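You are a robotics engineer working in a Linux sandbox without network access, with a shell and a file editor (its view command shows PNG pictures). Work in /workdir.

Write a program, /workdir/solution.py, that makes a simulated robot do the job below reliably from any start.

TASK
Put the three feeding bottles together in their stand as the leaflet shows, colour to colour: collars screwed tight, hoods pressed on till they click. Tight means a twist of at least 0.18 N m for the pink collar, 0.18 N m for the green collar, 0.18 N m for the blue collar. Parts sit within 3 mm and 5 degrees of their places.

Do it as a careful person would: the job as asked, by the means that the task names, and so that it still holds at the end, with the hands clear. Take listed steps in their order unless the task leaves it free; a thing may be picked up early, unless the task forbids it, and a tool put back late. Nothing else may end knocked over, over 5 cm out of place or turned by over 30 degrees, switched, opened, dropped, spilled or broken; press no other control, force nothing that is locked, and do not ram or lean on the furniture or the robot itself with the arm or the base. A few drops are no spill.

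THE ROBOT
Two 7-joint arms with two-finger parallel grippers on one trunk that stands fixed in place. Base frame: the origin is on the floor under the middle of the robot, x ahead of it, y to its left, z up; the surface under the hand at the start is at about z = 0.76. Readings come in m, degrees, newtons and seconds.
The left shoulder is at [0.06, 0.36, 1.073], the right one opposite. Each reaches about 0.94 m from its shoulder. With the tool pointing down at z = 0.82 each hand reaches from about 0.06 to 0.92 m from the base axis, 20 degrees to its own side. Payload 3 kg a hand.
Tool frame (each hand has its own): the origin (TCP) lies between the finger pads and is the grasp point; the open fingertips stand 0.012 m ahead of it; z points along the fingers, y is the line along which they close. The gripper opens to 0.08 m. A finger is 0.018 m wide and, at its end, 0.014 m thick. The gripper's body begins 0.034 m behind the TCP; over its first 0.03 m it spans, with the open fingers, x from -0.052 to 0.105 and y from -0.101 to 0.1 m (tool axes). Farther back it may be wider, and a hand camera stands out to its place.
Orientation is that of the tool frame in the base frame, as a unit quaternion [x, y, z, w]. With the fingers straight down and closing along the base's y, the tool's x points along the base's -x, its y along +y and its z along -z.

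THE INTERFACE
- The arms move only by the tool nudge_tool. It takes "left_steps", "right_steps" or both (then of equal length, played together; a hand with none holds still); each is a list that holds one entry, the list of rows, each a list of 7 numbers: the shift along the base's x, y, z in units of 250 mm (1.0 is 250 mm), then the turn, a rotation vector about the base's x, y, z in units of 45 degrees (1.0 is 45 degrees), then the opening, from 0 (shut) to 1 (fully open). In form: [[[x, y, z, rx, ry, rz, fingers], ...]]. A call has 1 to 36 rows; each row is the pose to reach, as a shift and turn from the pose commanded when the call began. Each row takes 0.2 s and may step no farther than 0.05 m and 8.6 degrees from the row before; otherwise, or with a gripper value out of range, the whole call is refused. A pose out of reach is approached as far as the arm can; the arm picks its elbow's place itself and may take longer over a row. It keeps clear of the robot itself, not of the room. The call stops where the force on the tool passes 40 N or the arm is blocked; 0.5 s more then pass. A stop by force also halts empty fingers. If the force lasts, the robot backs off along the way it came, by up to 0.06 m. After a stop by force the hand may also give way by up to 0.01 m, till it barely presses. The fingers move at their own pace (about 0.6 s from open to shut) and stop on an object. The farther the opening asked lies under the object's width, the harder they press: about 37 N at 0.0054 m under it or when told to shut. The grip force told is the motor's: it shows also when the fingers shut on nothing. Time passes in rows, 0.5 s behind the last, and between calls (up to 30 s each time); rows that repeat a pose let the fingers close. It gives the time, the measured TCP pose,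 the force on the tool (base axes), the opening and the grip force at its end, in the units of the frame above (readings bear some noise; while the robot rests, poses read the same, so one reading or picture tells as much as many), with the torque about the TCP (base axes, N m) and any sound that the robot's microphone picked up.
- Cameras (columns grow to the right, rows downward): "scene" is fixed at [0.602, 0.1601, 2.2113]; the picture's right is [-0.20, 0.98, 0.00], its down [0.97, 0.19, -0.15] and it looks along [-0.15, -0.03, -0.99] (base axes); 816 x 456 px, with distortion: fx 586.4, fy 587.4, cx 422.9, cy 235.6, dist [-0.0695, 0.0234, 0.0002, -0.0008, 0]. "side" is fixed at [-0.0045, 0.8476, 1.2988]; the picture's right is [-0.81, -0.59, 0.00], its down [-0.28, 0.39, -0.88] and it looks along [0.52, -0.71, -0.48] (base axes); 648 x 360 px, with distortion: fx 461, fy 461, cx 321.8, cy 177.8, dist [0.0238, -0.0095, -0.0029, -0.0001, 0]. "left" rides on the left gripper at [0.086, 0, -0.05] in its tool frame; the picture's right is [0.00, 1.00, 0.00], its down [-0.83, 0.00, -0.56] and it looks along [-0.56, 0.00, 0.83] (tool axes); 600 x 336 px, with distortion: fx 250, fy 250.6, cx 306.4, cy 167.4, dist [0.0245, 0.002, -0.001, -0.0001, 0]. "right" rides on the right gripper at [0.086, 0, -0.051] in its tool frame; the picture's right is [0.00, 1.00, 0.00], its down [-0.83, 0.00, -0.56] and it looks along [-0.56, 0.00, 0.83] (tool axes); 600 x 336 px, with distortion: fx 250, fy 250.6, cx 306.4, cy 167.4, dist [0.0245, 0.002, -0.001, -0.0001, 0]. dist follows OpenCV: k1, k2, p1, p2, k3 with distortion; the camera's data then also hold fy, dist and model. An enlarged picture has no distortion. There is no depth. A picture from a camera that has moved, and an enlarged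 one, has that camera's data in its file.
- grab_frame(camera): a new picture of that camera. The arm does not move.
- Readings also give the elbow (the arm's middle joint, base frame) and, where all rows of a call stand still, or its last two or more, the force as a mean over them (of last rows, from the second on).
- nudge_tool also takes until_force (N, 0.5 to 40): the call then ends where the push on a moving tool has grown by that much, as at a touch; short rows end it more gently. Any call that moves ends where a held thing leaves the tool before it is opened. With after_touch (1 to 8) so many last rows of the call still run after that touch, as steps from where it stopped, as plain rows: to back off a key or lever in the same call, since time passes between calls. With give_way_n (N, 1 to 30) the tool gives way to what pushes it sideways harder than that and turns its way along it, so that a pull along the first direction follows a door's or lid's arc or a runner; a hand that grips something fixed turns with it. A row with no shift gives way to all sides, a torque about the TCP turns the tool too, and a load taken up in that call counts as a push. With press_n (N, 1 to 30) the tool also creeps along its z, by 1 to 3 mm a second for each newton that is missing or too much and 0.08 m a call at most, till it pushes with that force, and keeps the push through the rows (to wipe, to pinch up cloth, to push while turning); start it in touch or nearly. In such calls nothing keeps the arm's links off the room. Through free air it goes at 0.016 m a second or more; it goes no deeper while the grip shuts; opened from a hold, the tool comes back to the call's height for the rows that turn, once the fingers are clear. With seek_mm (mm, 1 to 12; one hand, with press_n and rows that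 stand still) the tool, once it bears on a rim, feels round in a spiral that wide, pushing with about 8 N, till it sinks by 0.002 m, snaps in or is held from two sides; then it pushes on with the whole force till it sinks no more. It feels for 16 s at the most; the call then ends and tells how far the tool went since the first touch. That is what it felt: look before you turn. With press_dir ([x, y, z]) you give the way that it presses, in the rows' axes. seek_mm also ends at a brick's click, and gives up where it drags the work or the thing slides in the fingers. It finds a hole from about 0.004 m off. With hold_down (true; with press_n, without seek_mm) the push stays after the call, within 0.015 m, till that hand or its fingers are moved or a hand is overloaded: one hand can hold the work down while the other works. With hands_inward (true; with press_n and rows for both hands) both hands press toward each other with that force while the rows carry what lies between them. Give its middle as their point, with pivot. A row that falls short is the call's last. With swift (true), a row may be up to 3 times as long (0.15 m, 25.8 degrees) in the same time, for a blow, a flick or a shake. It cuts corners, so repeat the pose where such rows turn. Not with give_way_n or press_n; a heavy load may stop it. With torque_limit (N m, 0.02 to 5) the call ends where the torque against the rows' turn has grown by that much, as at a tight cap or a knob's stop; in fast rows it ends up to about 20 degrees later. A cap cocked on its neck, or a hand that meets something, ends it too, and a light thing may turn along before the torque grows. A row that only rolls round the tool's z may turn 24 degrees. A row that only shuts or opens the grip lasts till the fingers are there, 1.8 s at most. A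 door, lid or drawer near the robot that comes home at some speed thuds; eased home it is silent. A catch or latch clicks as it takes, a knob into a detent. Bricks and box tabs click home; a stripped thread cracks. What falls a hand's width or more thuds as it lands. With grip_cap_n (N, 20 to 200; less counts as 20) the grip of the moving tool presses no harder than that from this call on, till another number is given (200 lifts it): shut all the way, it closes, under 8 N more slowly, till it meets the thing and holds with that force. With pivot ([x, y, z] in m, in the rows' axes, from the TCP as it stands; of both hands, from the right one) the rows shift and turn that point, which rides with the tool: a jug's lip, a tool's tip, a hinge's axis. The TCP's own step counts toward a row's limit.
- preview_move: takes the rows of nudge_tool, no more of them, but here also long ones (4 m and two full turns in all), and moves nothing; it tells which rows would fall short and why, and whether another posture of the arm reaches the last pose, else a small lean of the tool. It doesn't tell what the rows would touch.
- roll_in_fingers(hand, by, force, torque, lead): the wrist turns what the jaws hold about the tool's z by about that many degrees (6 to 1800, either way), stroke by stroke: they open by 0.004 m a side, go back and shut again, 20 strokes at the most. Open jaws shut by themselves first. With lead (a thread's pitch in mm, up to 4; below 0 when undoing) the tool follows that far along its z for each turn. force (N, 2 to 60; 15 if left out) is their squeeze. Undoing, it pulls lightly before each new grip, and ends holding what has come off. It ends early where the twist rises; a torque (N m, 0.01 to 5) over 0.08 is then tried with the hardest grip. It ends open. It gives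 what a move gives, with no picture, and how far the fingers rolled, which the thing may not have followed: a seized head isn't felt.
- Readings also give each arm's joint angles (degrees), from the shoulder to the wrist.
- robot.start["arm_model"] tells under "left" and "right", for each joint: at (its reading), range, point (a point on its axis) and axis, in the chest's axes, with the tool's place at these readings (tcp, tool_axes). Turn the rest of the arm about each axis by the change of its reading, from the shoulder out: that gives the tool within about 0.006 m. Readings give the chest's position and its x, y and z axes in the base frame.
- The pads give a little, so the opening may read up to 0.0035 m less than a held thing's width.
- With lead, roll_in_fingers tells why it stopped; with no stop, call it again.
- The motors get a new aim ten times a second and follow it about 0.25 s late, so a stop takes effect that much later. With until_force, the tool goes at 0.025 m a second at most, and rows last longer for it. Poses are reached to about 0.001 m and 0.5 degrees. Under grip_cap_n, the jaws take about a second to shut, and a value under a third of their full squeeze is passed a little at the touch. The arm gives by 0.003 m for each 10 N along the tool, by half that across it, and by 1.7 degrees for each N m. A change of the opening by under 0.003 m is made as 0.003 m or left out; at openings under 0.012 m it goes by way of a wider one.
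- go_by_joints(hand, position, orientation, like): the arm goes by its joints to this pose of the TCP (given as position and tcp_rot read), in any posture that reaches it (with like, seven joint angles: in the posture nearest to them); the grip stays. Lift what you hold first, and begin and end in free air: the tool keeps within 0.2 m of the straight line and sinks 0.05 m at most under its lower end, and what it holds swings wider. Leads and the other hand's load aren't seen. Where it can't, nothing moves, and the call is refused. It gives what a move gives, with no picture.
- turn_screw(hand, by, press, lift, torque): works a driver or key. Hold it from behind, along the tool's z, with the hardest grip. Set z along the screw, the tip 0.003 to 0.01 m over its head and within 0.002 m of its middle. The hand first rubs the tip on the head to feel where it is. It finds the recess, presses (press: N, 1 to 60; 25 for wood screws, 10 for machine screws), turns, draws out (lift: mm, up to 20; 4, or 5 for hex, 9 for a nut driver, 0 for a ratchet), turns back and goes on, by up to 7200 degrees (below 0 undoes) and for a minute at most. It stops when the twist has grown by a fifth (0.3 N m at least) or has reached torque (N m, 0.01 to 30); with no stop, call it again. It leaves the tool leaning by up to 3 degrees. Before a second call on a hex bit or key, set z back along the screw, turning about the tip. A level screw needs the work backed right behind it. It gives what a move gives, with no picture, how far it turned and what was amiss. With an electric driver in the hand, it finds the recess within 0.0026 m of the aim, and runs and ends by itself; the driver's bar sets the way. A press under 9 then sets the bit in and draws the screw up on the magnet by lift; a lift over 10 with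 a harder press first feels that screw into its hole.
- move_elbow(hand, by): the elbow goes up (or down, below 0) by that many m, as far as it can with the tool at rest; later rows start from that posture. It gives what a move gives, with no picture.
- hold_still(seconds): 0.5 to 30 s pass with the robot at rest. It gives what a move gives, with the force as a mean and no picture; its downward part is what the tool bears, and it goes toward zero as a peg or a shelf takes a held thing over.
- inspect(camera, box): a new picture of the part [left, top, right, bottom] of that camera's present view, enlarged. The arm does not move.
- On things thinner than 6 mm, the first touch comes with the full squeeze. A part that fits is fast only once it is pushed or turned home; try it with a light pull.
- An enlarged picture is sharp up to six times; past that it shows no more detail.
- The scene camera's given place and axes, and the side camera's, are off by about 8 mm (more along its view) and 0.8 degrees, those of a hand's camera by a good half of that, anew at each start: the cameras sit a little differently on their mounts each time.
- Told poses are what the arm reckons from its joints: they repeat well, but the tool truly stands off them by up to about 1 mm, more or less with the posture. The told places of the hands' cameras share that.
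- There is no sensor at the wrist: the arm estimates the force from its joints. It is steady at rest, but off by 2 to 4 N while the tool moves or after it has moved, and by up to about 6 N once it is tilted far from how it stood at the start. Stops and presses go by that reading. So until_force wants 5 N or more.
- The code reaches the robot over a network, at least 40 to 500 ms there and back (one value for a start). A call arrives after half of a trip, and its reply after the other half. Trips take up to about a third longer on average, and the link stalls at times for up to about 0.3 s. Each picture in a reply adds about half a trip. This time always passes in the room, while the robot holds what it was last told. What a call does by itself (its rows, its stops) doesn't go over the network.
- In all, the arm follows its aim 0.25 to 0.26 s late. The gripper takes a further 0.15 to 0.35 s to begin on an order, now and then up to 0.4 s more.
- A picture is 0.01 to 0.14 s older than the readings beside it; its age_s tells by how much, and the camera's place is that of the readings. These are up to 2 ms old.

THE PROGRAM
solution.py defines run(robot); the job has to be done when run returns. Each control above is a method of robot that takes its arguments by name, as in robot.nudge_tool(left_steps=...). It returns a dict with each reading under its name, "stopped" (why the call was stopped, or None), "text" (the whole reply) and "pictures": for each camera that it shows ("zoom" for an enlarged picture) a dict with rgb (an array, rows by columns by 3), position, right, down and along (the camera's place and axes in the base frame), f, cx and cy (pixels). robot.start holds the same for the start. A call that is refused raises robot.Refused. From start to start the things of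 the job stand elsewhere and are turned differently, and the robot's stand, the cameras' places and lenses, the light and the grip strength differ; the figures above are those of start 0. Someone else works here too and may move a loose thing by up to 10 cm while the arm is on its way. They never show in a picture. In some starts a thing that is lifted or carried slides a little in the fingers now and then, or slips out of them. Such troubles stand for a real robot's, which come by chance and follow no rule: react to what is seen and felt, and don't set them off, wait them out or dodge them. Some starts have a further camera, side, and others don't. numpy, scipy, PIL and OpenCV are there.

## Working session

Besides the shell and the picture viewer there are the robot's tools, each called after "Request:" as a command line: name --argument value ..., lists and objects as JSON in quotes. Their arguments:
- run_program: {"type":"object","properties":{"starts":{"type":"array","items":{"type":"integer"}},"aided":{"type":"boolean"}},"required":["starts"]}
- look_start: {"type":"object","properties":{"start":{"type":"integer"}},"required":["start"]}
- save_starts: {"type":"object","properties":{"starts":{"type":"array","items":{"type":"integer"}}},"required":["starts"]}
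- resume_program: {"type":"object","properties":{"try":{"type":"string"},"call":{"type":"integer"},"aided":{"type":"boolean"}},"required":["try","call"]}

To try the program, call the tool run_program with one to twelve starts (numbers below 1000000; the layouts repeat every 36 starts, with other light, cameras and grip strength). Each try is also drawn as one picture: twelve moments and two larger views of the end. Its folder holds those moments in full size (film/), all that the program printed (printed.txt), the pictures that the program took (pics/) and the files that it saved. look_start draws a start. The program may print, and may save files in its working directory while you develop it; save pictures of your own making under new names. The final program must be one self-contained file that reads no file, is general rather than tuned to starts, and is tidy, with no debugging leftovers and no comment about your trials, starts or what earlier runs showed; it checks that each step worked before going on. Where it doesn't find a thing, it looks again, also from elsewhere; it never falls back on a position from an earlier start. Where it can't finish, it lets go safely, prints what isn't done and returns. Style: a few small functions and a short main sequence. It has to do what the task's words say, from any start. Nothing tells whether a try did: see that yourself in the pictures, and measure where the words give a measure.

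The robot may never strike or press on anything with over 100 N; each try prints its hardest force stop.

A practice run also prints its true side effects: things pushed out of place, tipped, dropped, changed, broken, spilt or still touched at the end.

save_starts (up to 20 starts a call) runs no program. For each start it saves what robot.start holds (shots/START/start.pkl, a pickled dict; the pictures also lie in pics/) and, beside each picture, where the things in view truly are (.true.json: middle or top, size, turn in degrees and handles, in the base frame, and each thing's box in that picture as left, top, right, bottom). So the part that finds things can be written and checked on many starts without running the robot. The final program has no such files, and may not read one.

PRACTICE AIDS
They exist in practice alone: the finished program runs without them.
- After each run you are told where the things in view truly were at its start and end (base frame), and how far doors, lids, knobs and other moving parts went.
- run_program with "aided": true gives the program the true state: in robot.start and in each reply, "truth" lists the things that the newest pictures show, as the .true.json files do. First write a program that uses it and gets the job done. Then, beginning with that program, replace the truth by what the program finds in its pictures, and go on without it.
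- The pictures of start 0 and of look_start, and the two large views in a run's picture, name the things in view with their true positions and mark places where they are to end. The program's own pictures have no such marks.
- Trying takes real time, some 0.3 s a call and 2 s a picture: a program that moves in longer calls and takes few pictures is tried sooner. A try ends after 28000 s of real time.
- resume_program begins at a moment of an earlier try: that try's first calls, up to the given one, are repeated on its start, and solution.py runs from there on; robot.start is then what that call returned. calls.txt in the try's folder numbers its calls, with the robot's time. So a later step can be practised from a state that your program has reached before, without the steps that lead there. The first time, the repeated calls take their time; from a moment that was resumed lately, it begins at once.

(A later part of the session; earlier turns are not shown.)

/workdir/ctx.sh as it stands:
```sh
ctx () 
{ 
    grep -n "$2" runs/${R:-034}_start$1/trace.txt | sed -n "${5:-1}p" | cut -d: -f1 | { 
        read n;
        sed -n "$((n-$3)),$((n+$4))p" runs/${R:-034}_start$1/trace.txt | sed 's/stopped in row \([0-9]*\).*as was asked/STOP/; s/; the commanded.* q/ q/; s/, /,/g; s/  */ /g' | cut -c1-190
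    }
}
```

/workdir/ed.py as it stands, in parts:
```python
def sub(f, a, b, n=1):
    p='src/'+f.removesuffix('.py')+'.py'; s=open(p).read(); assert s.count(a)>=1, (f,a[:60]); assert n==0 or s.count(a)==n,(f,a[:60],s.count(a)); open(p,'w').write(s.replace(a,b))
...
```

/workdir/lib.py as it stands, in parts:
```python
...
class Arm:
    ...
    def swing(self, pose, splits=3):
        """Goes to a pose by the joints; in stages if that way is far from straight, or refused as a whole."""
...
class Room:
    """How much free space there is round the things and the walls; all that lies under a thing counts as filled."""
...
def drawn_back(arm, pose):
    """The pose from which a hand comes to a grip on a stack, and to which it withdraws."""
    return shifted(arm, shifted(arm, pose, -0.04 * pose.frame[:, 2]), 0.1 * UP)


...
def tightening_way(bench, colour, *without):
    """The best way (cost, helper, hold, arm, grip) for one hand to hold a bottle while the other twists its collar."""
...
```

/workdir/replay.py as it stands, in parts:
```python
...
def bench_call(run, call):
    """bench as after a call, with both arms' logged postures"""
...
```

View /workdir/runs/044_start141/film.png

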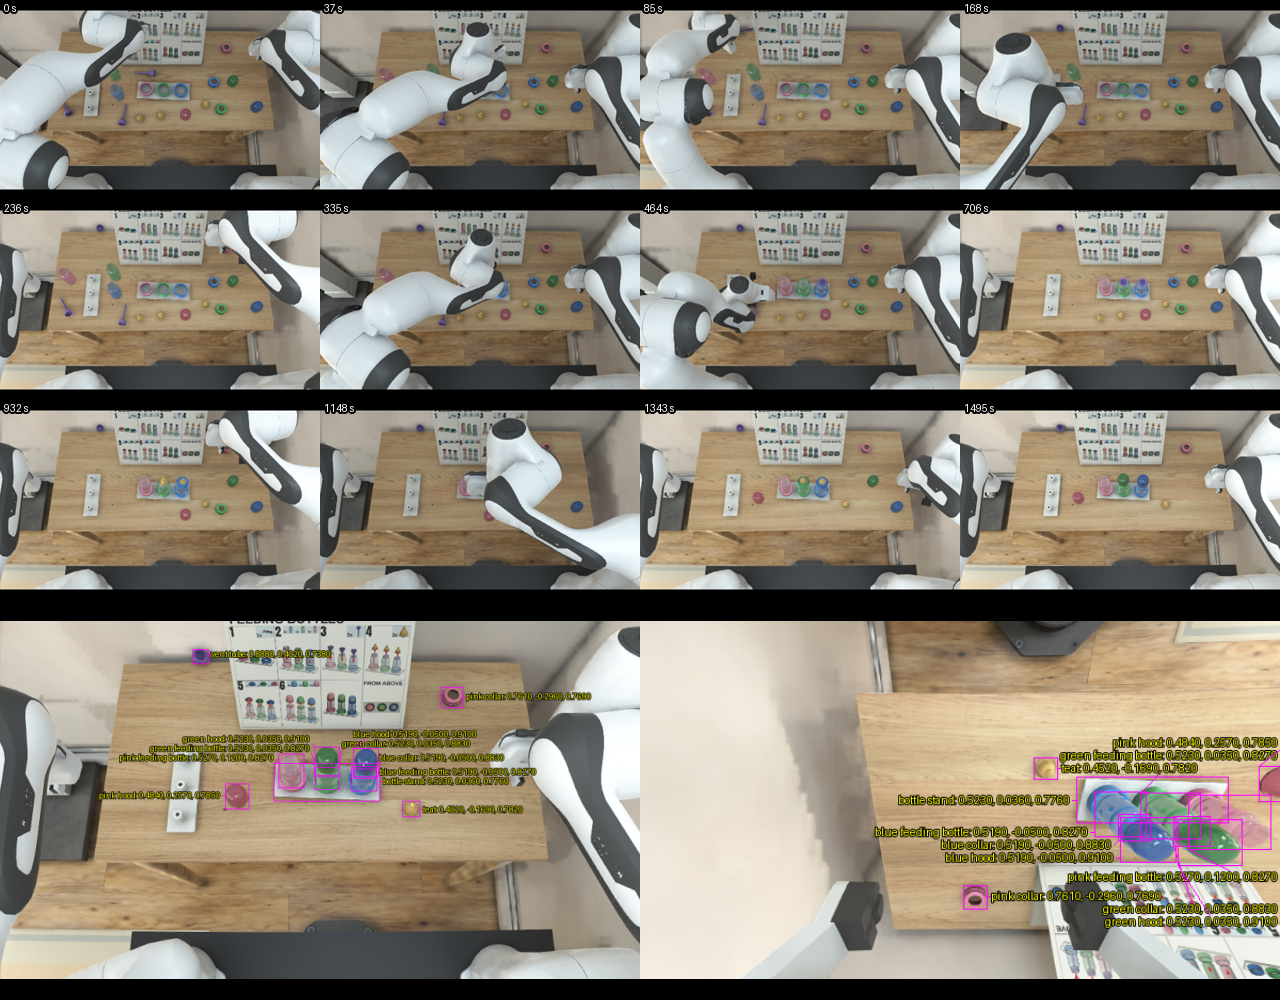

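```bash
cd /workdir && . ./ctx.sh; R=044 ctx 141 "slipped" 44 0 | cut -c1-170 | head -30; echo '--- 131'; R=044 ctx 131 "REFUSED" 8 8 | cut -c1-190; sed -n '720,737p;845,870p' runs/044_start131/trace.txt | grep -v " fit " | sed 's/, /,/g; s/  */ /g' | cut -c1-170
```

```text
 25 36.7 fit revised green hood moved [0.8,-4.8,-1.0] turned 0.6 match 0.97 [0.5695,-0.3135,0.7838]
 25 36.7 fit revised blue hood moved [-5.0,0.9,1.6] turned 13.8 match 0.69 [0.5609,-0.2171,0.7864]
 25 36.7 fit revised blue hood moved [-2.4,-5.7,6.5] turned 6.7 match 0.64 [0.4959,0.2527,0.7913]
 25 36.7 == make_room
 25 36.7 == pick left tube cost 4.1 open 0.054
 26 55.9 l go [0.6104,0.086,0.9879] F [0.6,-1.5,0.1] Tz -0.04 w 0.0801 q [36,10,-10,124,12,28,101]
 27 55.9 look 11 left confirm
 28 57.5 l jaws [0.6104,0.0859,0.988] F [0.5,-1.5,0.0] Tz -0.04 w 0.0539 q [36,10,-10,124,12,28,101]
 29 59.9 l pick [0.6103,0.0863,0.8427] F [0.6,-0.7,0.0] Tz 0.02 w 0.0539 q [31,27,-2,125,22,10,92]
 30 59.9 look 12 left pick
 30 59.9 fit pick tube moved [-0.4,-1.0,1.8] turned 0.9 match 0.96 [0.6166,0.1298,0.774]
 30 59.9 fit pick tube moved [0.1,-0.0,0.0] turned 0.0 match 0.94 [0.6167,0.1298,0.774]
 31 61.1 l pick [0.6113,0.085,0.829] F [1.8,0.0,0.0] Tz -0.1 w 0.0539 q [29,29,-1,124,23,10,91]
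 32 63.5 l pick [0.6106,0.0845,0.7894] F [1.5,-0.2,1.1] Tz -0.13 w 0.0539 q [28,35,1,122,24,5,90]
 33 65.8 l jaws [0.6106,0.0845,0.7893] F [1.5,-0.3,1.0] Tz -0.12 w 0.036 q [28,35,1,122,24,5,90]
 34 67.0 l rise [0.6104,0.0842,0.8193] F [0.9,-0.1,0.3] Tz -0.01 w 0.036 q [30,31,-2,124,24,8,91]
 35 67.0 look 13 left pick
 35 67.0 fit check_load tube moved [-3.3,0.2,3.9] turned 0.1 match 0.73 [-0.0509,0.0002,0.0113]
 35 67.0 fit check_load tube moved [14.4,0.3,3.3] turned 14.4 match 0.48 [-0.0158,0.0003,-0.0343]
 35 67.0 fit check_load tube moved [-3.2,0.1,17.0] turned 18.9 match 0.45 [-0.0421,0.0001,-0.0115]
 35 67.0 fit check_load tube moved [-4.4,0.1,25.7] turned 27.8 match 0.70 [-0.0493,0.0001,0.0083]
 35 67.0 fit check_load tube moved [-2.7,0.2,16.0] turned 14.8 match 0.69 [-0.0505,0.0002,0.0108]
 35 67.0 fit check_load tube moved [-3.7,0.2,5.1] turned 1.2 match 0.71 [-0.0513,0.0002,0.0125]
 35 67.0 fit check_load tube moved [-8.0,0.3,-5.2] turned 12.3 match 0.75 [-0.0521,0.0003,0.0143]
 35 67.0 fit check_load tube moved [-16.4,0.1,-4.1] turned 14.3 match 0.64 [-0.0539,0.0001,0.0261]
 35 67.0 fit check_load tube moved [-5.0,-0.2,13.4] turned 12.2 match 0.56 [-0.0334,-0.0002,0.0523]
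 35 67.0 fit check_load tube moved [0.7,0.2,12.8] turned 14.9 match 0.53 [-0.0167,0.0002,0.0577]
 35 67.0 fit check_load tube moved [29.6,0.1,-4.8] turned 32.7 match 0.70 [-0.0018,0.0001,-0.0357]
 35 67.0 fit check_load tube moved [-3.5,-0.1,20.0] turned 32.2 match 0.43 [-0.0436,-0.0001,-0.0018]
 35 67.0 fit check_load tube moved [-3.6,0.1,19.9] turned 28.4 match 0.70 [-0.0497,0.0001,0.0091]
--- 131
 471 830.8 r jaws [0.4335,0.2047,0.897] F [2.2,1.7,1.4] Tz 0.1 w 0.0458 q [61,34,-5,97,4,50,35]
 472 832.3 r jaws [0.4327,0.2042,0.896] F [1.5,1.4,-0.3] Tz -0.01 w 0.0658 q [61,34,-6,97,4,50,35]
 473 833.4 r release_collar [0.4326,0.2041,0.8984] F [2.7,0.9,-0.4] Tz -0.21 w 0.0658 q [61,34,-6,97,4,50,35]
 474 835.0 r rise [0.4331,0.2041,0.9778] F [1.3,0.6,-2.8] Tz -0.16 w 0.0658 q [61,28,-6,94,3,59,36]
 474 835.0 == tighten blue
 474 835.0 == hold_bottle right cost 2.5 open 0.072 blue bottle
 475 843.6 r go [0.3404,0.0758,1.0381] F [1.8,3.5,-0.8] Tz -0.24 w 0.0658 q [139,20,-82,118,5,70,43]
 476 845.2 r go [0.3225,0.0944,0.9336] F [0.0,1.7,0.1] Tz 0.08 w 0.0658 q [146,47,-81,132,34,44,37]
 476 845.2 REFUSED it found no way there; nothing moved [0.38575089835721754,0.03326143266804157,0.9674430574540418] [153.0,76.0,-80.0,145.0,65.0,20.0,29.0]
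 476 845.2 r go [0.3225,0.0944,0.9336] F [0.0,1.7,0.1] Tz 0.08 w 0.0658 q [146,47,-81,132,34,44,37]
 476 845.2 REFUSED it found no way there; nothing moved [0.35207486745462013,0.07049076702646247,0.9270047621901276] [149.0,61.0,-80.0,138.0,49.0,32.0,33.0]
 476 845.2 r go [0.3225,0.0944,0.9336] F [0.0,1.7,0.1] Tz 0.08 w 0.0658 q [146,47,-81,132,34,44,37]
 477 846.6 r go [0.3355,0.0846,0.9252] F [1.4,1.8,-2.2] Tz -0.16 w 0.0658 q [147,52,-80,135,40,37,36]
 477 846.6 REFUSED it found no way there; nothing moved [0.35207486745462013,0.07049076702646247,0.9270047621901276] [149.0,61.0,-80.0,138.0,49.0,32.0,33.0]
 477 846.6 r go [0.3355,0.0846,0.9252] F [1.4,1.8,-2.2] Tz -0.16 w 0.0658 q [147,52,-80,135,40,37,36]
 477 846.6 == recover
 478 848.1 r back_off [0.3165,0.0888,0.96] F [1.6,1.4,-2.5] Tz -0.18 w 0.0658 q [153,53,-87,135,36,42,38]
 493 873.6 == tighten blue
 493 873.6 == hold_bottle right cost 2.6 open 0.072 blue bottle
 494 884.3 r go [0.4194,-0.1944,0.8752] F [1.9,1.9,0.8] Tz 0.11 w 0.0658 q [78,18,-55,135,20,67,16]
 495 887.5 r go [0.3858,0.0349,1.2303] F [2.0,0.4,-0.5] Tz -0.09 w 0.0658 q [156,72,-116,134,38,44,26]
 495 887.5 REFUSED it found no way there; nothing moved [0.38595966870477516,0.03417999403948031,0.9674430574540419] [153.0,76.0,-80.0,145.0,65.0,20.0,29.0]
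 495 887.5 r go [0.3858,0.0349,1.2303] F [2.0,0.4,-0.5] Tz -0.09 w 0.0658 q [156,72,-116,134,38,44,26]
 495 887.5 REFUSED it found no way there; nothing moved [0.3900095460264858,0.06212488748078393,1.0918100877046124] [154.0,74.0,-98.0,139.0,52.0,32.0,27.0]
 495 887.5 r go [0.3858,0.0349,1.2303] F [2.0,0.4,-0.5] Tz -0.09 w 0.0658 q [156,72,-116,134,38,44,26]
 495 887.5 REFUSED it found no way there; nothing moved [0.3890053188959107,0.05586735540959928,1.1606361683896402] [155.0,73.0,-107.0,136.0,45.0,38.0,26.0]
 495 887.5 r go [0.3858,0.0349,1.2303] F [2.0,0.4,-0.5] Tz -0.09 w 0.0658 q [156,72,-116,134,38,44,26]
 496 888.9 r go [0.3884,0.0482,1.1961] F [2.2,-0.5,-0.8] Tz -0.04 w 0.0658 q [157,68,-112,136,34,38,31]
 496 888.9 REFUSED it found no way there; nothing moved [0.3890053188959107,0.05586735540959928,1.1606361683896402] [155.0,73.0,-107.0,136.0,45.0,38.0,26.0]
 496 888.9 r go [0.3884,0.0482,1.1961] F [2.2,-0.5,-0.8] Tz -0.04 w 0.0658 q [157,68,-112,136,34,38,31]
 496 888.9 == recover
 571 1030.8 == tighten blue
 571 1030.8 == hold_bottle right cost 2.6 open 0.072 blue bottle
 572 1041.3 r go [0.3859,0.0885,1.2299] F [3.3,0.4,-1.7] Tz -0.41 w 0.0658 q [98,21,-56,74,12,112,42]
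 573 1043.5 r go [0.3161,0.1616,0.9071] F [2.9,2.0,-0.7] Tz -0.12 w 0.0658 q [123,46,-65,110,36,64,37]
 574 1044.9 r go [0.3481,0.1033,0.8684] F [1.5,3.4,-2.1] Tz -0.3 w 0.0658 q [137,58,-72,127,47,40,35]
 574 1044.9 REFUSED it found no way there; nothing moved [0.3859240394626071,0.034349137964966636,0.9674430574540418] [153.0,76.0,-80.0,145.0,65.0,20.0,29.0]
 574 1044.9 r go [0.3481,0.1033,0.8684] F [1.5,3.4,-2.1] Tz -0.3 w 0.0658 q [137,58,-72,127,47,40,35]
 574 1044.9 REFUSED it found no way there; nothing moved [0.37171967096504,0.06853848690847122,0.8996974143455074] [145.0,67.0,-76.0,136.0,56.0,30.0,32.0]
 574 1044.9 r go [0.3481,0.1033,0.8684] F [1.5,3.4,-2.1] Tz -0.3 w 0.0658 q [137,58,-72,127,47,40,35]
 574 1044.9 == recover
 575 1046.4 r back_off [0.3314,0.1091,0.9051] F [2.1,0.9,-3.0] Tz 0.05 w 0.0658 q [142,57,-77,128,44,45,37]
 576 1048.3 r rise [0.3323,0.1085,1.0043] F [2.1,1.6,-1.8] Tz -0.21 w 0.0658 q [149,54,-91,126,36,55,37]
 577 1050.0 r park [0.3319,0.1094,1.2304] F [2.1,0.9,-2.1] Tz -0.21 w 0.0658 q [150,49,-110,104,24,81,35]
 578 1053.1 r park [0.4526,-0.1439,1.0153] F [4.1,1.8,-0.4] Tz -0.03 w 0.0658 q [78,6,-54,120,12,85,22]
 579 1055.9 r park [0.3805,-0.3094,1.17] F [2.8,1.2,-1.9] Tz -0.14 w 0.0658 q [8,-36,0,136,2,90,8]
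 580 1058.8 l go [0.5196,0.1997,1.1699] F [-0.6,-0.7,-0.2] Tz 0.0 w 0.0538 q [17,-7,1,111,3,86,17]
 581 1058.8 look 116 left overview
 582 1061.3 l go [0.3692,0.5003,1.1701] F [0.2,-1.8,-0.7] Tz 0.02 w 0.0538 q [-22,-34,0,135,-4,88,-22]
 583 1061.3 look 117 left overview
 584 1063.4 r go [0.5205,-0.1994,1.17] F [0.5,-0.6,-0.6] Tz -0.22 w 0.0658 q [18,-7,0,110,3,86,17]
 585 1063.4 look 118 right overview
 586 1066.1 r go [0.3608,-0.0205,1.17] F [3.1,1.5,0.4] Tz -0.07 w 0.0658 q [43,-15,2,119,8,83,44]
 587 1066.1 look 119 right overview
 588 1069.1 r go [0.3808,-0.3095,1.1702] F [3.0,1.2,-0.3] Tz 0.04 w 0.0658 q [8,-36,0,136,2,90,8]
```

```bash
cd /workdir && cat src/e_chain.py src/g_room.py src/k_screw.py
```

```text
class Chain:
    """Kinematics of one arm, for many postures at once (joint angles in radians)."""

    def __init__(self, model, chest):
        self.at, (self.low, self.high) = np.radians(model["at"]), np.radians(model["range"]).T
        self.points, self.axes = np.array(model["point"]) + chest, unit(np.array(model["axis"]))
        self.tcp, self.tool = np.array(model["tcp"]) + chest, np.array(model["tool_axes"]).T
        self.cross = [np.cross(np.eye(3), axis) for axis in self.axes]
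        self.least, self.most = self.low + 0.12, self.high - 0.12
        self.least[3], self.most[3] = 0.68, self.high[3] - 0.07

    def forward(self, q):
        """Points and axes of the joints, and place and axes of the tool."""
        R, t = np.tile(np.eye(3), (len(q), 1, 1)), np.zeros((len(q), 3))
        points, axes = [], []
        for angle, point, axis, K in zip((q - self.at).T[:, :, None, None], self.points, self.axes, self.cross):
            points.append(R @ point + t)
            axes.append(R @ axis)
            R = R @ (np.eye(3) + np.sin(angle) * K + (1 - np.cos(angle)) * (K @ K))
            t = points[-1] - R @ point
        return np.stack(points, 1), np.stack(axes, 1), R @ self.tcp + t, R @ self.tool

    def toward(self, q, places, frames, stiff, pull=0.0):
        """One damped step of the joints toward poses, and by how much these were missed before it."""
        points, axes, tcp, R = self.forward(q)
        miss = np.concatenate([places - tcp, 0.3 * Rotation.from_matrix(frames @ R.transpose(0, 2, 1)).as_rotvec()], 1)
        J = np.concatenate([np.cross(axes, tcp[:, None] - points), 0.3 * axes], 2)
        change = np.linalg.solve(J @ J.transpose(0, 2, 1) + stiff[..., None] * np.eye(7), J @ miss[:, :, None] + pull)[:, :, 0]
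        return q + change / np.maximum(1, np.abs(change).max(1, keepdims=True) / 0.5), np.linalg.norm(miss, axis=1)

    def refine(self, start, places, frames):
        """Postures near the given ones, with the elbow swung about as far aside, that reach the poses; and which of them do reach."""
        q = start
        for step in range(31):
            leash = 0.02 * np.eye(7)[2] * (step < 22)
            stiff = leash + (0.004 if step < 22 else 0.0002) + 5.0 * ((q <= self.least) | (q >= self.most)) * (step % 3 > 0)
            q, miss = self.toward(q, places, frames, stiff, (leash * (start - q))[:, :, None])
            q = np.clip(q, self.least, self.most)
        return q, miss < 0.001

    def follow(self, q, shift, count):
        """The postures that the robot takes as tools shift in even steps, and which come before a joint's end or a jump."""
        (places, frames), postures, smooth = self.forward(q)[2:], [q], [np.ones(len(q), bool)]
        least, most = np.minimum(self.least - 0.06, q), np.maximum(self.most + 0.06, q)
        for share in np.linspace(0, 1, count)[1:]:
            for _ in range(4):
                q, miss = self.toward(q, places + share * shift, frames, np.full(7, 0.0002))
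            smooth.append(smooth[-1] & (miss < 0.003) & ((least <= q) & (q <= most) & (np.abs(q - postures[-1]) < 0.4)).all(1))
            postures.append(q)
        return np.array(postures), np.array(smooth)

    def strain(self, q):
        """How awkward postures are: elbow swung aside, wrist or shoulder twisted, joints near their ends."""
        near_end = np.maximum(0, 0.45 - np.minimum(q - self.low, self.high - q))
        twist = 0.1 * q[..., 4] ** 2 + 10 * np.maximum(0, np.abs(q[..., 4]) - 2.0) ** 2 + 20 * np.maximum(0, np.abs(q[..., 0]) - 2.35) ** 2
        return q[..., 2] ** 2 + twist + 12 * (near_end ** 2).sum(-1) + 0.3 * np.maximum(0, 1.1 - q[..., 3])

    def inverse(self, places, frames, swivel=0.0):
        """The easiest posture for each pose, and its strain (infinite if out of reach); near the shoulder the elbow may swing wide."""
        middle, reach = (self.low[6] + self.high[6]) / 2, places - 0.2 * frames[:, :, 2] - self.points[0]
        swivels = (swivel, -1.3, 1.3) if np.linalg.norm(places[:, :2] - self.points[0, :2], axis=1).min() < 0.28 else (swivel,)
        seeds = np.array([[0, 0.2 + 0.8 * abs(aside), aside, 1.9, twist, 1.0, middle + roll]
                          for aside in swivels for twist in (-1.2, 1.2) for roll in (-1.9, 0, 1.9)])
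        q = np.tile(seeds, (len(places), 1, 1))
        q[:, :, 0] = (self.axes[0, 2] * np.arctan2(reach[:, 1], reach[:, 0]))[:, None] - seeds[:, 2]
        q, reached = self.refine(q.reshape(-1, 7), places.repeat(len(seeds), 0), frames.repeat(len(seeds), 0))
        strain = np.where(reached, self.strain(q), np.inf).reshape(len(places), -1)
        return q.reshape(len(places), -1, 7)[np.arange(len(places)), strain.argmin(1)], strain.min(1)


BALL = 0.06
GRAIN = 0.0005
POST = np.array([-0.18, 0.0])


def skin(pieces):
    """Points about 7 mm apart on the surfaces of convex pieces."""
    points = []
    for piece in pieces:
        count = int(np.ptp(piece, axis=0).max() / 0.006) + 2
        mix = np.array([(i, j, count - i - j) for i in range(count + 1) for j in range(count + 1 - i)]) / count
        points.append((mix @ piece[ConvexHull(piece).simplices]).reshape(-1, 3))
    points = np.vstack(points)
    return np.vstack([points[np.unique(np.round(points / 0.007) @ [1, 1e3, 1e6], return_index=True)[1]], *pieces[:2]])


def balls(arm, postures):
    """Middles of the balls that fill the arm: six from elbow to wrist, two behind the gripper, three in it, four at the shoulder."""
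    joints, axes, places, frames = arm.chain.forward(postures)
    shoulder, elbow, wrist, across = joints[:, 1], joints[:, 3], joints[:, 5], 0.065 * arm.inward * axes[:, 5]
    links = [elbow + 0.07 * axes[:, 3], elbow - 0.07 * axes[:, 3], (elbow + wrist) / 2, (elbow + 2 * wrist) / 3 + across, wrist + across, wrist]
    hand = [(0, 0, -0.25), (0, 0, -0.19), (0.04, 0, -0.05), (0, 0.05, -0.05), (0, -0.05, -0.05)]
    base = [shoulder + 0.07 * axes[:, 1], shoulder - 0.07 * axes[:, 1], (shoulder + elbow) / 2, shoulder - 0.12 * UP]
    return np.stack(links + [places + frames @ point for point in hand] + base, 1)


def apart(some, others):
    """The least gap between two arms' balls, for each posture of the first."""
    return np.linalg.norm(some[:, :, None] - others, axis=3).min((1, 2)) - 2 * BALL


class Room:
    """How much free space there is round the things and the walls; all that lies under a thing counts as filled."""

    def __init__(self, things, table):
        tops = np.zeros(GRID.shape[:2])
        for piece in (piece for thing in things for piece in thing.pieces()):
            mask = np.zeros(tops.shape, np.uint8)
            paint(mask, (piece[:, 1::-1] - CORNER[::-1]) / CELL, 1)
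            roofs = ConvexHull(piece).equations
            roofs = roofs[roofs[:, 2] > 0.2]
            heights = (-(GRID[mask > 0] @ roofs[:, :2].T + roofs[:, 3]) / roofs[:, 2]).min(1)
            tops[mask > 0] = np.maximum(tops[mask > 0], heights)
        if table:
            self.near_edge = table[0][0]
            tops[(GRID[..., 0] > table[1][0]) | (GRID[..., 1] < table[0][1] - 0.145)] = 3
        layers = (cv2.distanceTransform(np.uint8(tops < TABLE + CELL * (layer + 0.5)), cv2.DIST_L2, 5) for layer in range(75))
        self.free = np.array([np.uint8(np.minimum(cells, 30) * (CELL / GRAIN) + 0.5) for cells in layers])

    def gap(self, points, limit):
        """Distance from the points to the nearest obstacle, as far as limit."""
        cells = np.int32(np.round((points - np.append(CORNER, TABLE)) / CELL))
        rows, columns = np.moveaxis(np.clip(cells[..., :2], 0, np.array(GRID.shape[:2]) - 1), -1, 0)
        gaps = np.minimum(limit, 3 * (points[..., 2] - TABLE - 0.002))
        for down in range(int(limit / CELL)):
            layers = np.clip(cells[..., 2] - down, 0, len(self.free) - 1)
            gaps = np.minimum(gaps, np.hypot(GRAIN * self.free[layers, rows, columns], down * CELL))
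        return gaps

    def link_gap(self, arm, postures):
        links = balls(arm, postures)[:, :8]
        return np.min([self.gap(links, 0.1), links[..., 2] - TABLE, np.linalg.norm(links[..., :2] - POST, axis=2) - 0.03], (0, 2)) - BALL

    def hand_gap(self, places, frames, opening, load=None):
        hand = skin(hand_shape(opening) + (load.pieces() if load else []))
        return np.array([self.gap(hand @ frame.T + place, 0.04).min() for place, frame in zip(places, frames)])

    def margin(self, arm, postures, opening, load=None):
        """For each posture the least gap that the hand, its load and the links leave."""
        return np.minimum(self.hand_gap(*arm.chain.forward(postures)[2:], opening, load), self.link_gap(arm, postures))


def ranked(arm, room, places, frames, opening, costs=0.0, rise=0.0, swivel=0.0):
    """Those of the poses that the arm reaches, and can rise from, without touching anything; the best first."""
    def arm_gap(postures):
        return 0.55 * np.minimum(room.link_gap(arm, postures), apart(balls(arm, postures), arm.keep_off))

    margins = room.hand_gap(np.array(places), np.array(frames), opening)
    free = np.flatnonzero(margins > 0.003)
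    if not len(free):
        return []
    places, frames, costs = np.array(places)[free], np.array(frames)[free], np.broadcast_to(costs, margins.shape)[free]
    postures, strains = arm.chain.inverse(places, frames, swivel)
    raised, smooth = arm.chain.follow(postures, rise * UP, 2 + int(rise / 0.03))
    margins = (smooth[-1] & (strains < np.inf)) * np.minimum.reduce([margins[free], arm_gap(postures), arm_gap(raised[-1])])
    across = np.maximum(0, arm.inward * (places[:, 1] - 0.14) - 0.14)
    costs = costs + strains + 5 * np.maximum(0, 1 - margins / 0.022) ** 3 + 20 * across + 0.04 * np.abs(postures - arm.posture()).sum(1)
    costs += 2 * np.maximum(0, np.abs(raised[-1] - postures).max(1) - 0.2 - 2.5 * rise) + arm.whim * np.random.random(len(costs))
    return [Pose(places[k], frames[k], postures[k], opening, costs[k], free[k]) for k in np.argsort(costs) if margins[k] > 0.003]


def shifted(arm, pose, shift, room=None):
    """The pose shifted as far as the arm follows, clear of the walls and the other arm; given a room, clear of it and at ease."""
    count = 8 + int(np.linalg.norm(shift) / 0.025)
    postures, good = (values[:, 0] for values in arm.chain.follow(pose.posture[None], np.array(shift), count))
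    gaps = np.minimum(arm.walls.link_gap(arm, postures), apart(balls(arm, postures), arm.keep_off))
    good &= gaps >= min(0.008, gaps[0] - 0.001)
    if room:
        good &= room.margin(arm, postures, arm.width(), arm.load) > 0.018
        good &= arm.chain.strain(postures) < arm.chain.strain(pose.posture) + 0.5
    last = max(0, good.cumprod().sum() - 1)
    return replace(pose, place=pose.place + np.multiply(shift, last / (count - 1)), posture=postures[last])


def drawn_back(arm, pose):
    """The pose from which a hand comes to a grip on a stack, and to which it withdraws."""
    return shifted(arm, shifted(arm, pose, -0.04 * pose.frame[:, 2]), 0.1 * UP)


def slide(arm, pose):
    """Shifts the tool, at a gentle pace, to the place of a pose."""
    shift = pose.place - arm.pose()[0]
    if np.linalg.norm(shift) > 0.003:
        arm.nudge(shift, rows=min(35, 1 + int(np.linalg.norm(shift) / 0.022)))


def rise(arm, by):
    """Lifts the tool straight up, as far as the arm reaches."""
    slide(arm, shifted(arm, arm.stance(), max(0, by) * UP))


def level_way(arm, room, aim):
    """The poses of the level way over the table, straight or round a corner, that ends nearest to an aim."""
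    start = arm.stance()
    shift = (aim - start.place) * LEVEL
    end = shifted(arm, start, shift, room)
    ways = [(np.linalg.norm((aim - end.place) * LEVEL), [end])]
    for share, aside in itertools.product((0.15, 0.5, 0.85), (0.07, -0.07, 0.13, -0.13)) if ways[0][0] > 0.14 else ():
        corner = shifted(arm, start, share * shift + aside * np.cross(UP, unit(shift)), room)
        if corner.place[0] > min(start.place[0], room.near_edge + 0.06):
            end = shifted(arm, corner, (aim - corner.place) * LEVEL, room)
            ways.append((np.linalg.norm((aim - end.place) * LEVEL) + 0.3 * abs(aside), [corner, end]))
    return min(ways, key=lambda way: way[0])[1]


def carry(arm, room, aim):
    """Takes a load toward a place, lifting it only as far as it takes to clear what lies on the way."""
    for height in (0.03, 0.07, 0.145):
        climb = TABLE + height - arm.held().bottom()
        if climb > -0.015 and np.linalg.norm((aim - arm.pose()[0]) * LEVEL) > 0.02:
            rise(arm, climb)
            for pose in level_way(arm, room, aim):
                slide(arm, pose)
    rise(arm, aim[2] - arm.pose()[0][2])


def detours(arm, start, goal):
    """Lists of poses that lead from a start to a goal: straight, over the top or round the arm's own side."""
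    yield [goal]
    poses = start, arm.halfway(start, goal), goal
    for far, aside, height in ((0.8, 0, max(start.place[2], goal.place[2]) + 0.06), (0.48, 0, 1.2), (0.48, 0.15, 1.0), (0.48, 0.15, 1.2)):
        first, between, last = (shifted(arm, pose, [min(0, far - pose.place[0]), -arm.inward * aside, max(0, height - pose.place[2])])
                                for pose in poses)
        yield from ([between, goal], [first, goal], [last, goal], [first, last, goal])


def route(arm, room, others, start, goal):
    """The poses by which an arm best gets to a goal past the things and the other arm's balls, and by how much they lack room."""
    ways = []
    for way in detours(arm, start, goal):
        legs = [np.linspace(a.posture, b.posture, 30) for a, b in zip([start, *way], way)]
        gaps = np.minimum(room.margin(arm, np.vstack(legs), arm.width(), arm.load), apart(balls(arm, np.vstack(legs)), others))
        wanted = np.minimum(0.02, np.minimum(gaps[0] + 0.003 * np.arange(len(gaps)), gaps[-1] + 0.003 * np.arange(len(gaps))[::-1]))
        lack = min(0.01, gaps[0], gaps[-1]) - gaps.min()
        cost = (wanted - gaps).max() + 2 * max(0, lack) + 0.002 * len(legs)
        ways.append((cost, way, lack))
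        if cost < 0.007:
            break
    return min(ways, key=lambda option: option[0])[1:]


def travel(arm, other, room, goal):
    """Goes to a pose in free air; where there is no way, it looks for one from farther up and out."""
    for _ in range(4):
        way, lack = route(arm, room, balls(other, other.posture()[None]), arm.stance(), goal)
        if lack < 0.005:
            for pose in way:
                arm.swing(pose)
            return
        rise(arm, min(0.04, 1.1 - arm.pose()[0][2]))
        slide(arm, shifted(arm, arm.stance(), np.clip([0.48, 0.1 - 0.2 * arm.inward, 0] - arm.pose()[0], -0.06, 0.06) * LEVEL, room))
    raise Trouble("there is no free way for the arm")
def take_collar(arm, collar, frame):
    """Shuts the jaws on the collar's upper step; their width tells if it stands higher or lower than was thought."""
    for _ in range(7):
        arm.glide(collar.at(GRIP), frame)
        arm.jaws(0, grip_cap_n=HANDLING["collar"].squeeze)
        if 0.043 < arm.width() < 0.0495:
            return
        if arm.width() < 0.004:
            break
        collar.place[2] = max(SEAT, collar.place[2] + np.interp(arm.width(), (0.03, 0.043, 0.0495), (-0.004, -0.001, 0.0015)))
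        arm.jaws(HANDLING["collar"].opening)
    raise Trouble(f"the fingers get no hold on the {collar}")


def release_collar(arm, turn_back):
    arm.jaws(HANDLING["collar"].opening)
    arm.nudge(0.002 * UP, turn_back * UP, rows=1 + int(turn_back / 22))


def run_down(bench, colour):
    """Runs a collar down its thread with one hand, pushing so that the bottle does not turn along."""
    empty_hands(bench)
    arm, start, angle = screw_stroke(bench, colour)
    collar, spare = bench.stacks[colour][-1], 0
    bench.go(arm, shifted(arm, start, 0.08 * UP))
    bench.confirm(arm)
    arm.jaws(start.opening)
    arm.glide(collar.at(GRIP + 0.004), start.frame)
    for _ in range(2000 // angle):
        take_collar(arm, collar, start.frame)
        arm.press(20, -angle, rows=angle // 15, torque_limit=1.0)
        place, frame = arm.pose()
        swept = np.degrees(Rotation.from_matrix(frame @ start.frame.T).magnitude())
        spare = spare + swept if collar.place[2] < SEAT + 0.001 else 0
        collar.place[2] = max(SEAT, min(collar.place[2] - PITCH * swept / 360, place[2] - GRIP + 0.0032))
        release_collar(arm, swept if spare < 300 else 0)
        if spare >= 300:
            collar.worked = 1
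            return rise(arm, 0.08)
    raise Trouble(f"the {collar} does not screw down")


def clear_lane(bench, colour):
    """Sets aside a part that lies where a hand has to go to hold a bottle, and gives the best way to tighten its collar."""
    cost, *way = tightening_way(bench, colour)
    for part in sorted(bench.loose, key=lambda part: np.linalg.norm(part.place - bench.stacks[colour][0].place))[:2]:
        if cost > 3 and tightening_way(bench, colour, part)[0] < cost - 1:
            lay_down(bench, take_anyhow(bench, part))
            cost, *way = tightening_way(bench, colour)
    if not way:
        raise Trouble(f"no hand can hold the {colour} bottle")
    return way


def hold_bottle(bench, helper, hold, bottle):
    """Comes down beside a bottle, goes in and grips its body."""
    bench.go(helper, drawn_back(helper, hold))
    bench.confirm(helper)
    helper.jaws(hold.opening)
    helper.glide(hold.place - 0.04 * hold.frame[:, 2], hold.frame)
    if helper.glide(hold.place, hold.frame, pace=0.005, until_force=12)["stopped"]:
        raise Trouble(f"the hand met something at the {bottle}")
    helper.jaws(0, grip_cap_n=200)
    if helper.width() < 0.045:
        raise Trouble(f"the fingers get no hold on the {bottle}")


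def twist(arm, helper):
    """Turns the gripped collar till it resists, lets it go, and gives the twist that both arms felt (N m)."""
    arm.press(25, rows=4, torque_limit=2)
    if not arm.press(25, -TWIST_STROKE, rows=TWIST_STROKE // 2, torque_limit=0.45)["stopped"]:
        release_collar(arm, TWIST_STROKE)
        return 0.0
    arm.press(25, rows=4, torque_limit=2)
    arm.press(25, -3.5, torque_limit=2)
    loaded = arm.read("wrist_torque")[2] - helper.read("wrist_torque")[2]
    release_collar(arm, 0)
    return (loaded - arm.read("wrist_torque")[2] + helper.read("wrist_torque")[2]) / 2


def tighten(bench, colour):
    """Twists a collar tight while the other hand holds the bottle."""
    empty_hands(bench)
    helper, hold, arm, grip = clear_lane(bench, colour)
    collar = bench.stacks[colour][-1]
    hold_bottle(bench, helper, hold, bench.stacks[colour][1])
    travel(arm, helper, bench.room(), drawn_back(arm, grip))
    arm.jaws(grip.opening)
    arm.glide(collar.at(GRIP + 0.03), grip.frame)
    for _ in range(25):
        take_collar(arm, collar, grip.frame)
        felt = twist(arm, helper)
        if felt > TIGHT:
            break
    withdraw(bench)
    if felt <= TIGHT or collar.place[2] > SEAT + 0.0025:
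        raise Trouble(f"the {collar} does not get tight on its seat")
    collar.worked = 2
    print(f"The {collar} is tight at {felt:.2f} N m.")


def back_off(arm):
    """Takes a hand up out of the work; it lets go of all but a load."""
    way_back = arm.way_back
    if not arm.load and not 0 < arm.opening < arm.width() + 0.004:
        arm.jaws(arm.opening or arm.width() + 0.018)
    if way_back:
        arm.swing(way_back)
    place, frame = arm.pose()
    if place[2] < 1.0 + 0.03 * bool(arm.load):
        slide(arm, shifted(arm, arm.stance(), 0.04 * (UP if arm.load else -frame[:, 2])))
        rise(arm, 0.1)


def withdraw(bench):
    """Takes the hands, the upper one first, to their homes."""
    for arm in sorted(bench.arms, key=lambda arm: -arm.pose()[0][2]):
        back_off(arm)
        bench.park(arm)
```

```bash
cd /workdir && python3 - <<'E'
from ed import sub
sub('f_arm','''    way_back is a pose that it came through, if it has just been blocked;
''','''    way_back is a pose that it came through, if it has just been blocked, and barred lists the postures that it was refused;
''')
sub('f_arm','''        self.walls = Room([], None)
''','''        self.walls, self.barred = Room([], None), []
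''')
sub('g_room','''    costs += 2 * np.maximum(0, np.abs(raised[-1] - postures).max(1) - 0.2 - 2.5 * rise) + arm.whim * np.random.random(len(costs))
''','''    costs += 2 * np.maximum(0, np.abs(raised[-1] - postures).max(1) - 0.2 - 2.5 * rise) + arm.whim * np.random.random(len(costs))
    costs += sum(3.0 * (np.abs(raised[-1] - posture)[:, :4].max(1) < 0.3) for posture in arm.barred)
''')
sub('g_room','''            for pose in way:
                arm.swing(pose)
            return
''','''            try:
                for pose in way:
                    arm.swing(pose)
                return
            except arm.robot.Refused:
                arm.barred.append(goal.posture)
                raise
''')
E
./build.sh lib.py; cat > t41.py <<'E'
from replay import *
b=bench_call('044_start131',474)
for k in range(3):
    cost,helper,hold,arm,grip=tightening_way(b,'blue'); d=drawn_back(helper,hold)
    print(round(cost,2),helper.side,np.degrees(hold.posture).round(),np.degrees(d.posture).round(),arm.side)
    helper.barred.append(d.posture)
E
timeout 200 python3 t41.py; grep -n "== tighten blue" -A3 runs/044_start131/trace.txt | tail -4 | sed 's/, /,/g; s/  */ /g' | cut -c1-170; grep -n "== tighten blue" -A14 runs/044_start131/trace.txt | tail -12 | sed 's/, /,/g; s/  */ /g' | cut -c1-150
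```

```text
3.21 right [136.  77. -60. 135.  79.   5.  24.] [153.  76. -80. 145.  65.  20.  29.] left
3.47 left [109.  45. -40. 146.  59. -26.  21.] [153.  59. -80. 154.  71.   9.  15.] right
3.83 left [128.  62. -66. 133.  14.  37.  98.] [141.  56. -84. 133.   8.  51.  94.] right
891: 598 1085.0 == tighten blue
892- 598 1085.0 == hold_bottle left cost 3.1 open 0.072 blue bottle
893- 599 1095.4 r park [0.3806,-0.3097,1.1699] F [2.0,1.1,1.8] Tz -0.09 w 0.0658 q [8,-36,0,136,2,90,8]
894- 600 1099.6 l go [0.4845,0.319,0.9801] F [-0.2,-0.5,0.3] Tz -0.05 w 0.0538 q [60,8,-52,125,-4,82,29]
894- 600 1099.6 l go [0.4845,0.319,0.9801] F [-0.2,-0.5,0.3] Tz -0.05 w 0.0538 q [60,8,-52,125,-4,82,29]
895- 601 1102.9 l go [0.4,0.004,1.2306] F [0.0,-0.2,0.1] Tz -0.09 w 0.0538 q [148,53,-111,114,0,76,77]
896- 602 1104.6 l go [0.3998,0.004,0.9619] F [0.0,0.7,2.1] Tz -0.11 w 0.0538 q [141,56,-84,133,8,51,94]
897- 603 1104.6 look 125 left confirm
898- 604 1106.1 l jaws [0.4001,0.0043,0.9622] F [-0.3,0.6,2.4] Tz -0.15 w 0.0718 q [141,56,-84,133,8,51,94]
899- 605 1107.9 l hold_bottle [0.3998,0.0043,0.8623] F [-0.3,-0.8,0.6] Tz 0.08 w 0.0718 q [133,60,-70,132,13,43,99]
900- 606 1110.6 l hold_bottle [0.4225,0.0247,0.8363] F [-1.2,-2.6,1.9] Tz 0.13 w 0.0718 q [128,62,-66,133,15,37,98]
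901- 607 1112.8 l jaws [0.4222,0.0249,0.8367] F [0.0,-2.0,1.7] Tz 0.1 w 0.0525 q [128,62,-67,133,15,37,98]
902- 608 1118.4 r tighten [0.4307,0.0336,1.0393] F [1.6,0.0,-0.3] Tz 0.07 w 0.0658 q [44,1,3,123,0,57,-192]
903- 609 1119.5 r jaws [0.4306,0.0334,1.0394] F [1.7,0.7,0.0] Tz 0.03 w 0.0658 q [44,1,3,123,0,57,-192]
904- 610 1121.5 r tighten [0.4302,0.0339,0.9291] F [3.0,0.5,0.9] Tz -0.04 w 0.0658 q [43,10,4,128,-1,42,-192]
905- 611 1122.8 r take_collar [0.4308,0.0327,0.8988] F [1.9,-0.4,1.0] Tz -0.06 w 0.0658 q [42,14,4,129,-2,38,-191]
```

```bash
cd /workdir && ./build.sh lib.py && cp lib.py solution.py && rm -rf src_bak_045 && cp -r src src_bak_045 && python3 -c "import solution" && (python3 -m pyflakes solution.py 2>/dev/null; grep -n "open(\|pickle\|truth\|print(\|#" solution.py | cut -c1-150; wc -l solution.py) && timeout 400 ./fk.sh 23 2>&1 | tail -5
```

```text
299:def footprint(thing, shape, corner):
309:    inside = footprint(thing, (2 * half + 1,) * 2, np.full(2, -half * CELL))
394:    masks = [footprint(thing, GRID.shape[:2], CORNER) for thing in (one, other)]
950:        taken = sum(footprint(thing, GRID.shape[:2], CORNER) for thing in self.things() if thing.kind in ("stand", "leaflet"))
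1078:    tips: float  # the lowest height on the part to which the fingers may reach
1079:    opening: float  # of the jaws before and after the grip
1080:    width: float  # that the jaws read when they hold it
1082:    seat: float  # height of its foot over the table when it is in place
1083:    clear: float  # how far over that it is free of what it goes into
1084:    enough: float  # how far over that it may stop and still have gone in
1085:    drop: float = 0.0  # how far over its place it is let go
1202:    free = cv2.erode(free * ~bench.doubted, np.ones((11, 11))) * (sum(footprint(thing, free.shape, CORNER) for thing in bench.things()) == 0)
1682:    print(f"The {collar} is tight at {felt:.2f} N m.")
1759:            print(f"Trouble: {trouble}.")
1767:            print(f"Not done: the {colour} bottle does not stand upright in its ring.")
1769:            print(f"Not done: the {colour} bottle lacks its {name} and all that comes after.")
1769 solution.py
23 sim 994 real 129 [tube, tube] bo0.6/0.8/0.0 tu0.5/0.6/1.9 te0.3/0.1/0.6 co0.5/0.4/1.0 ho0.9/0.1/1.0
```

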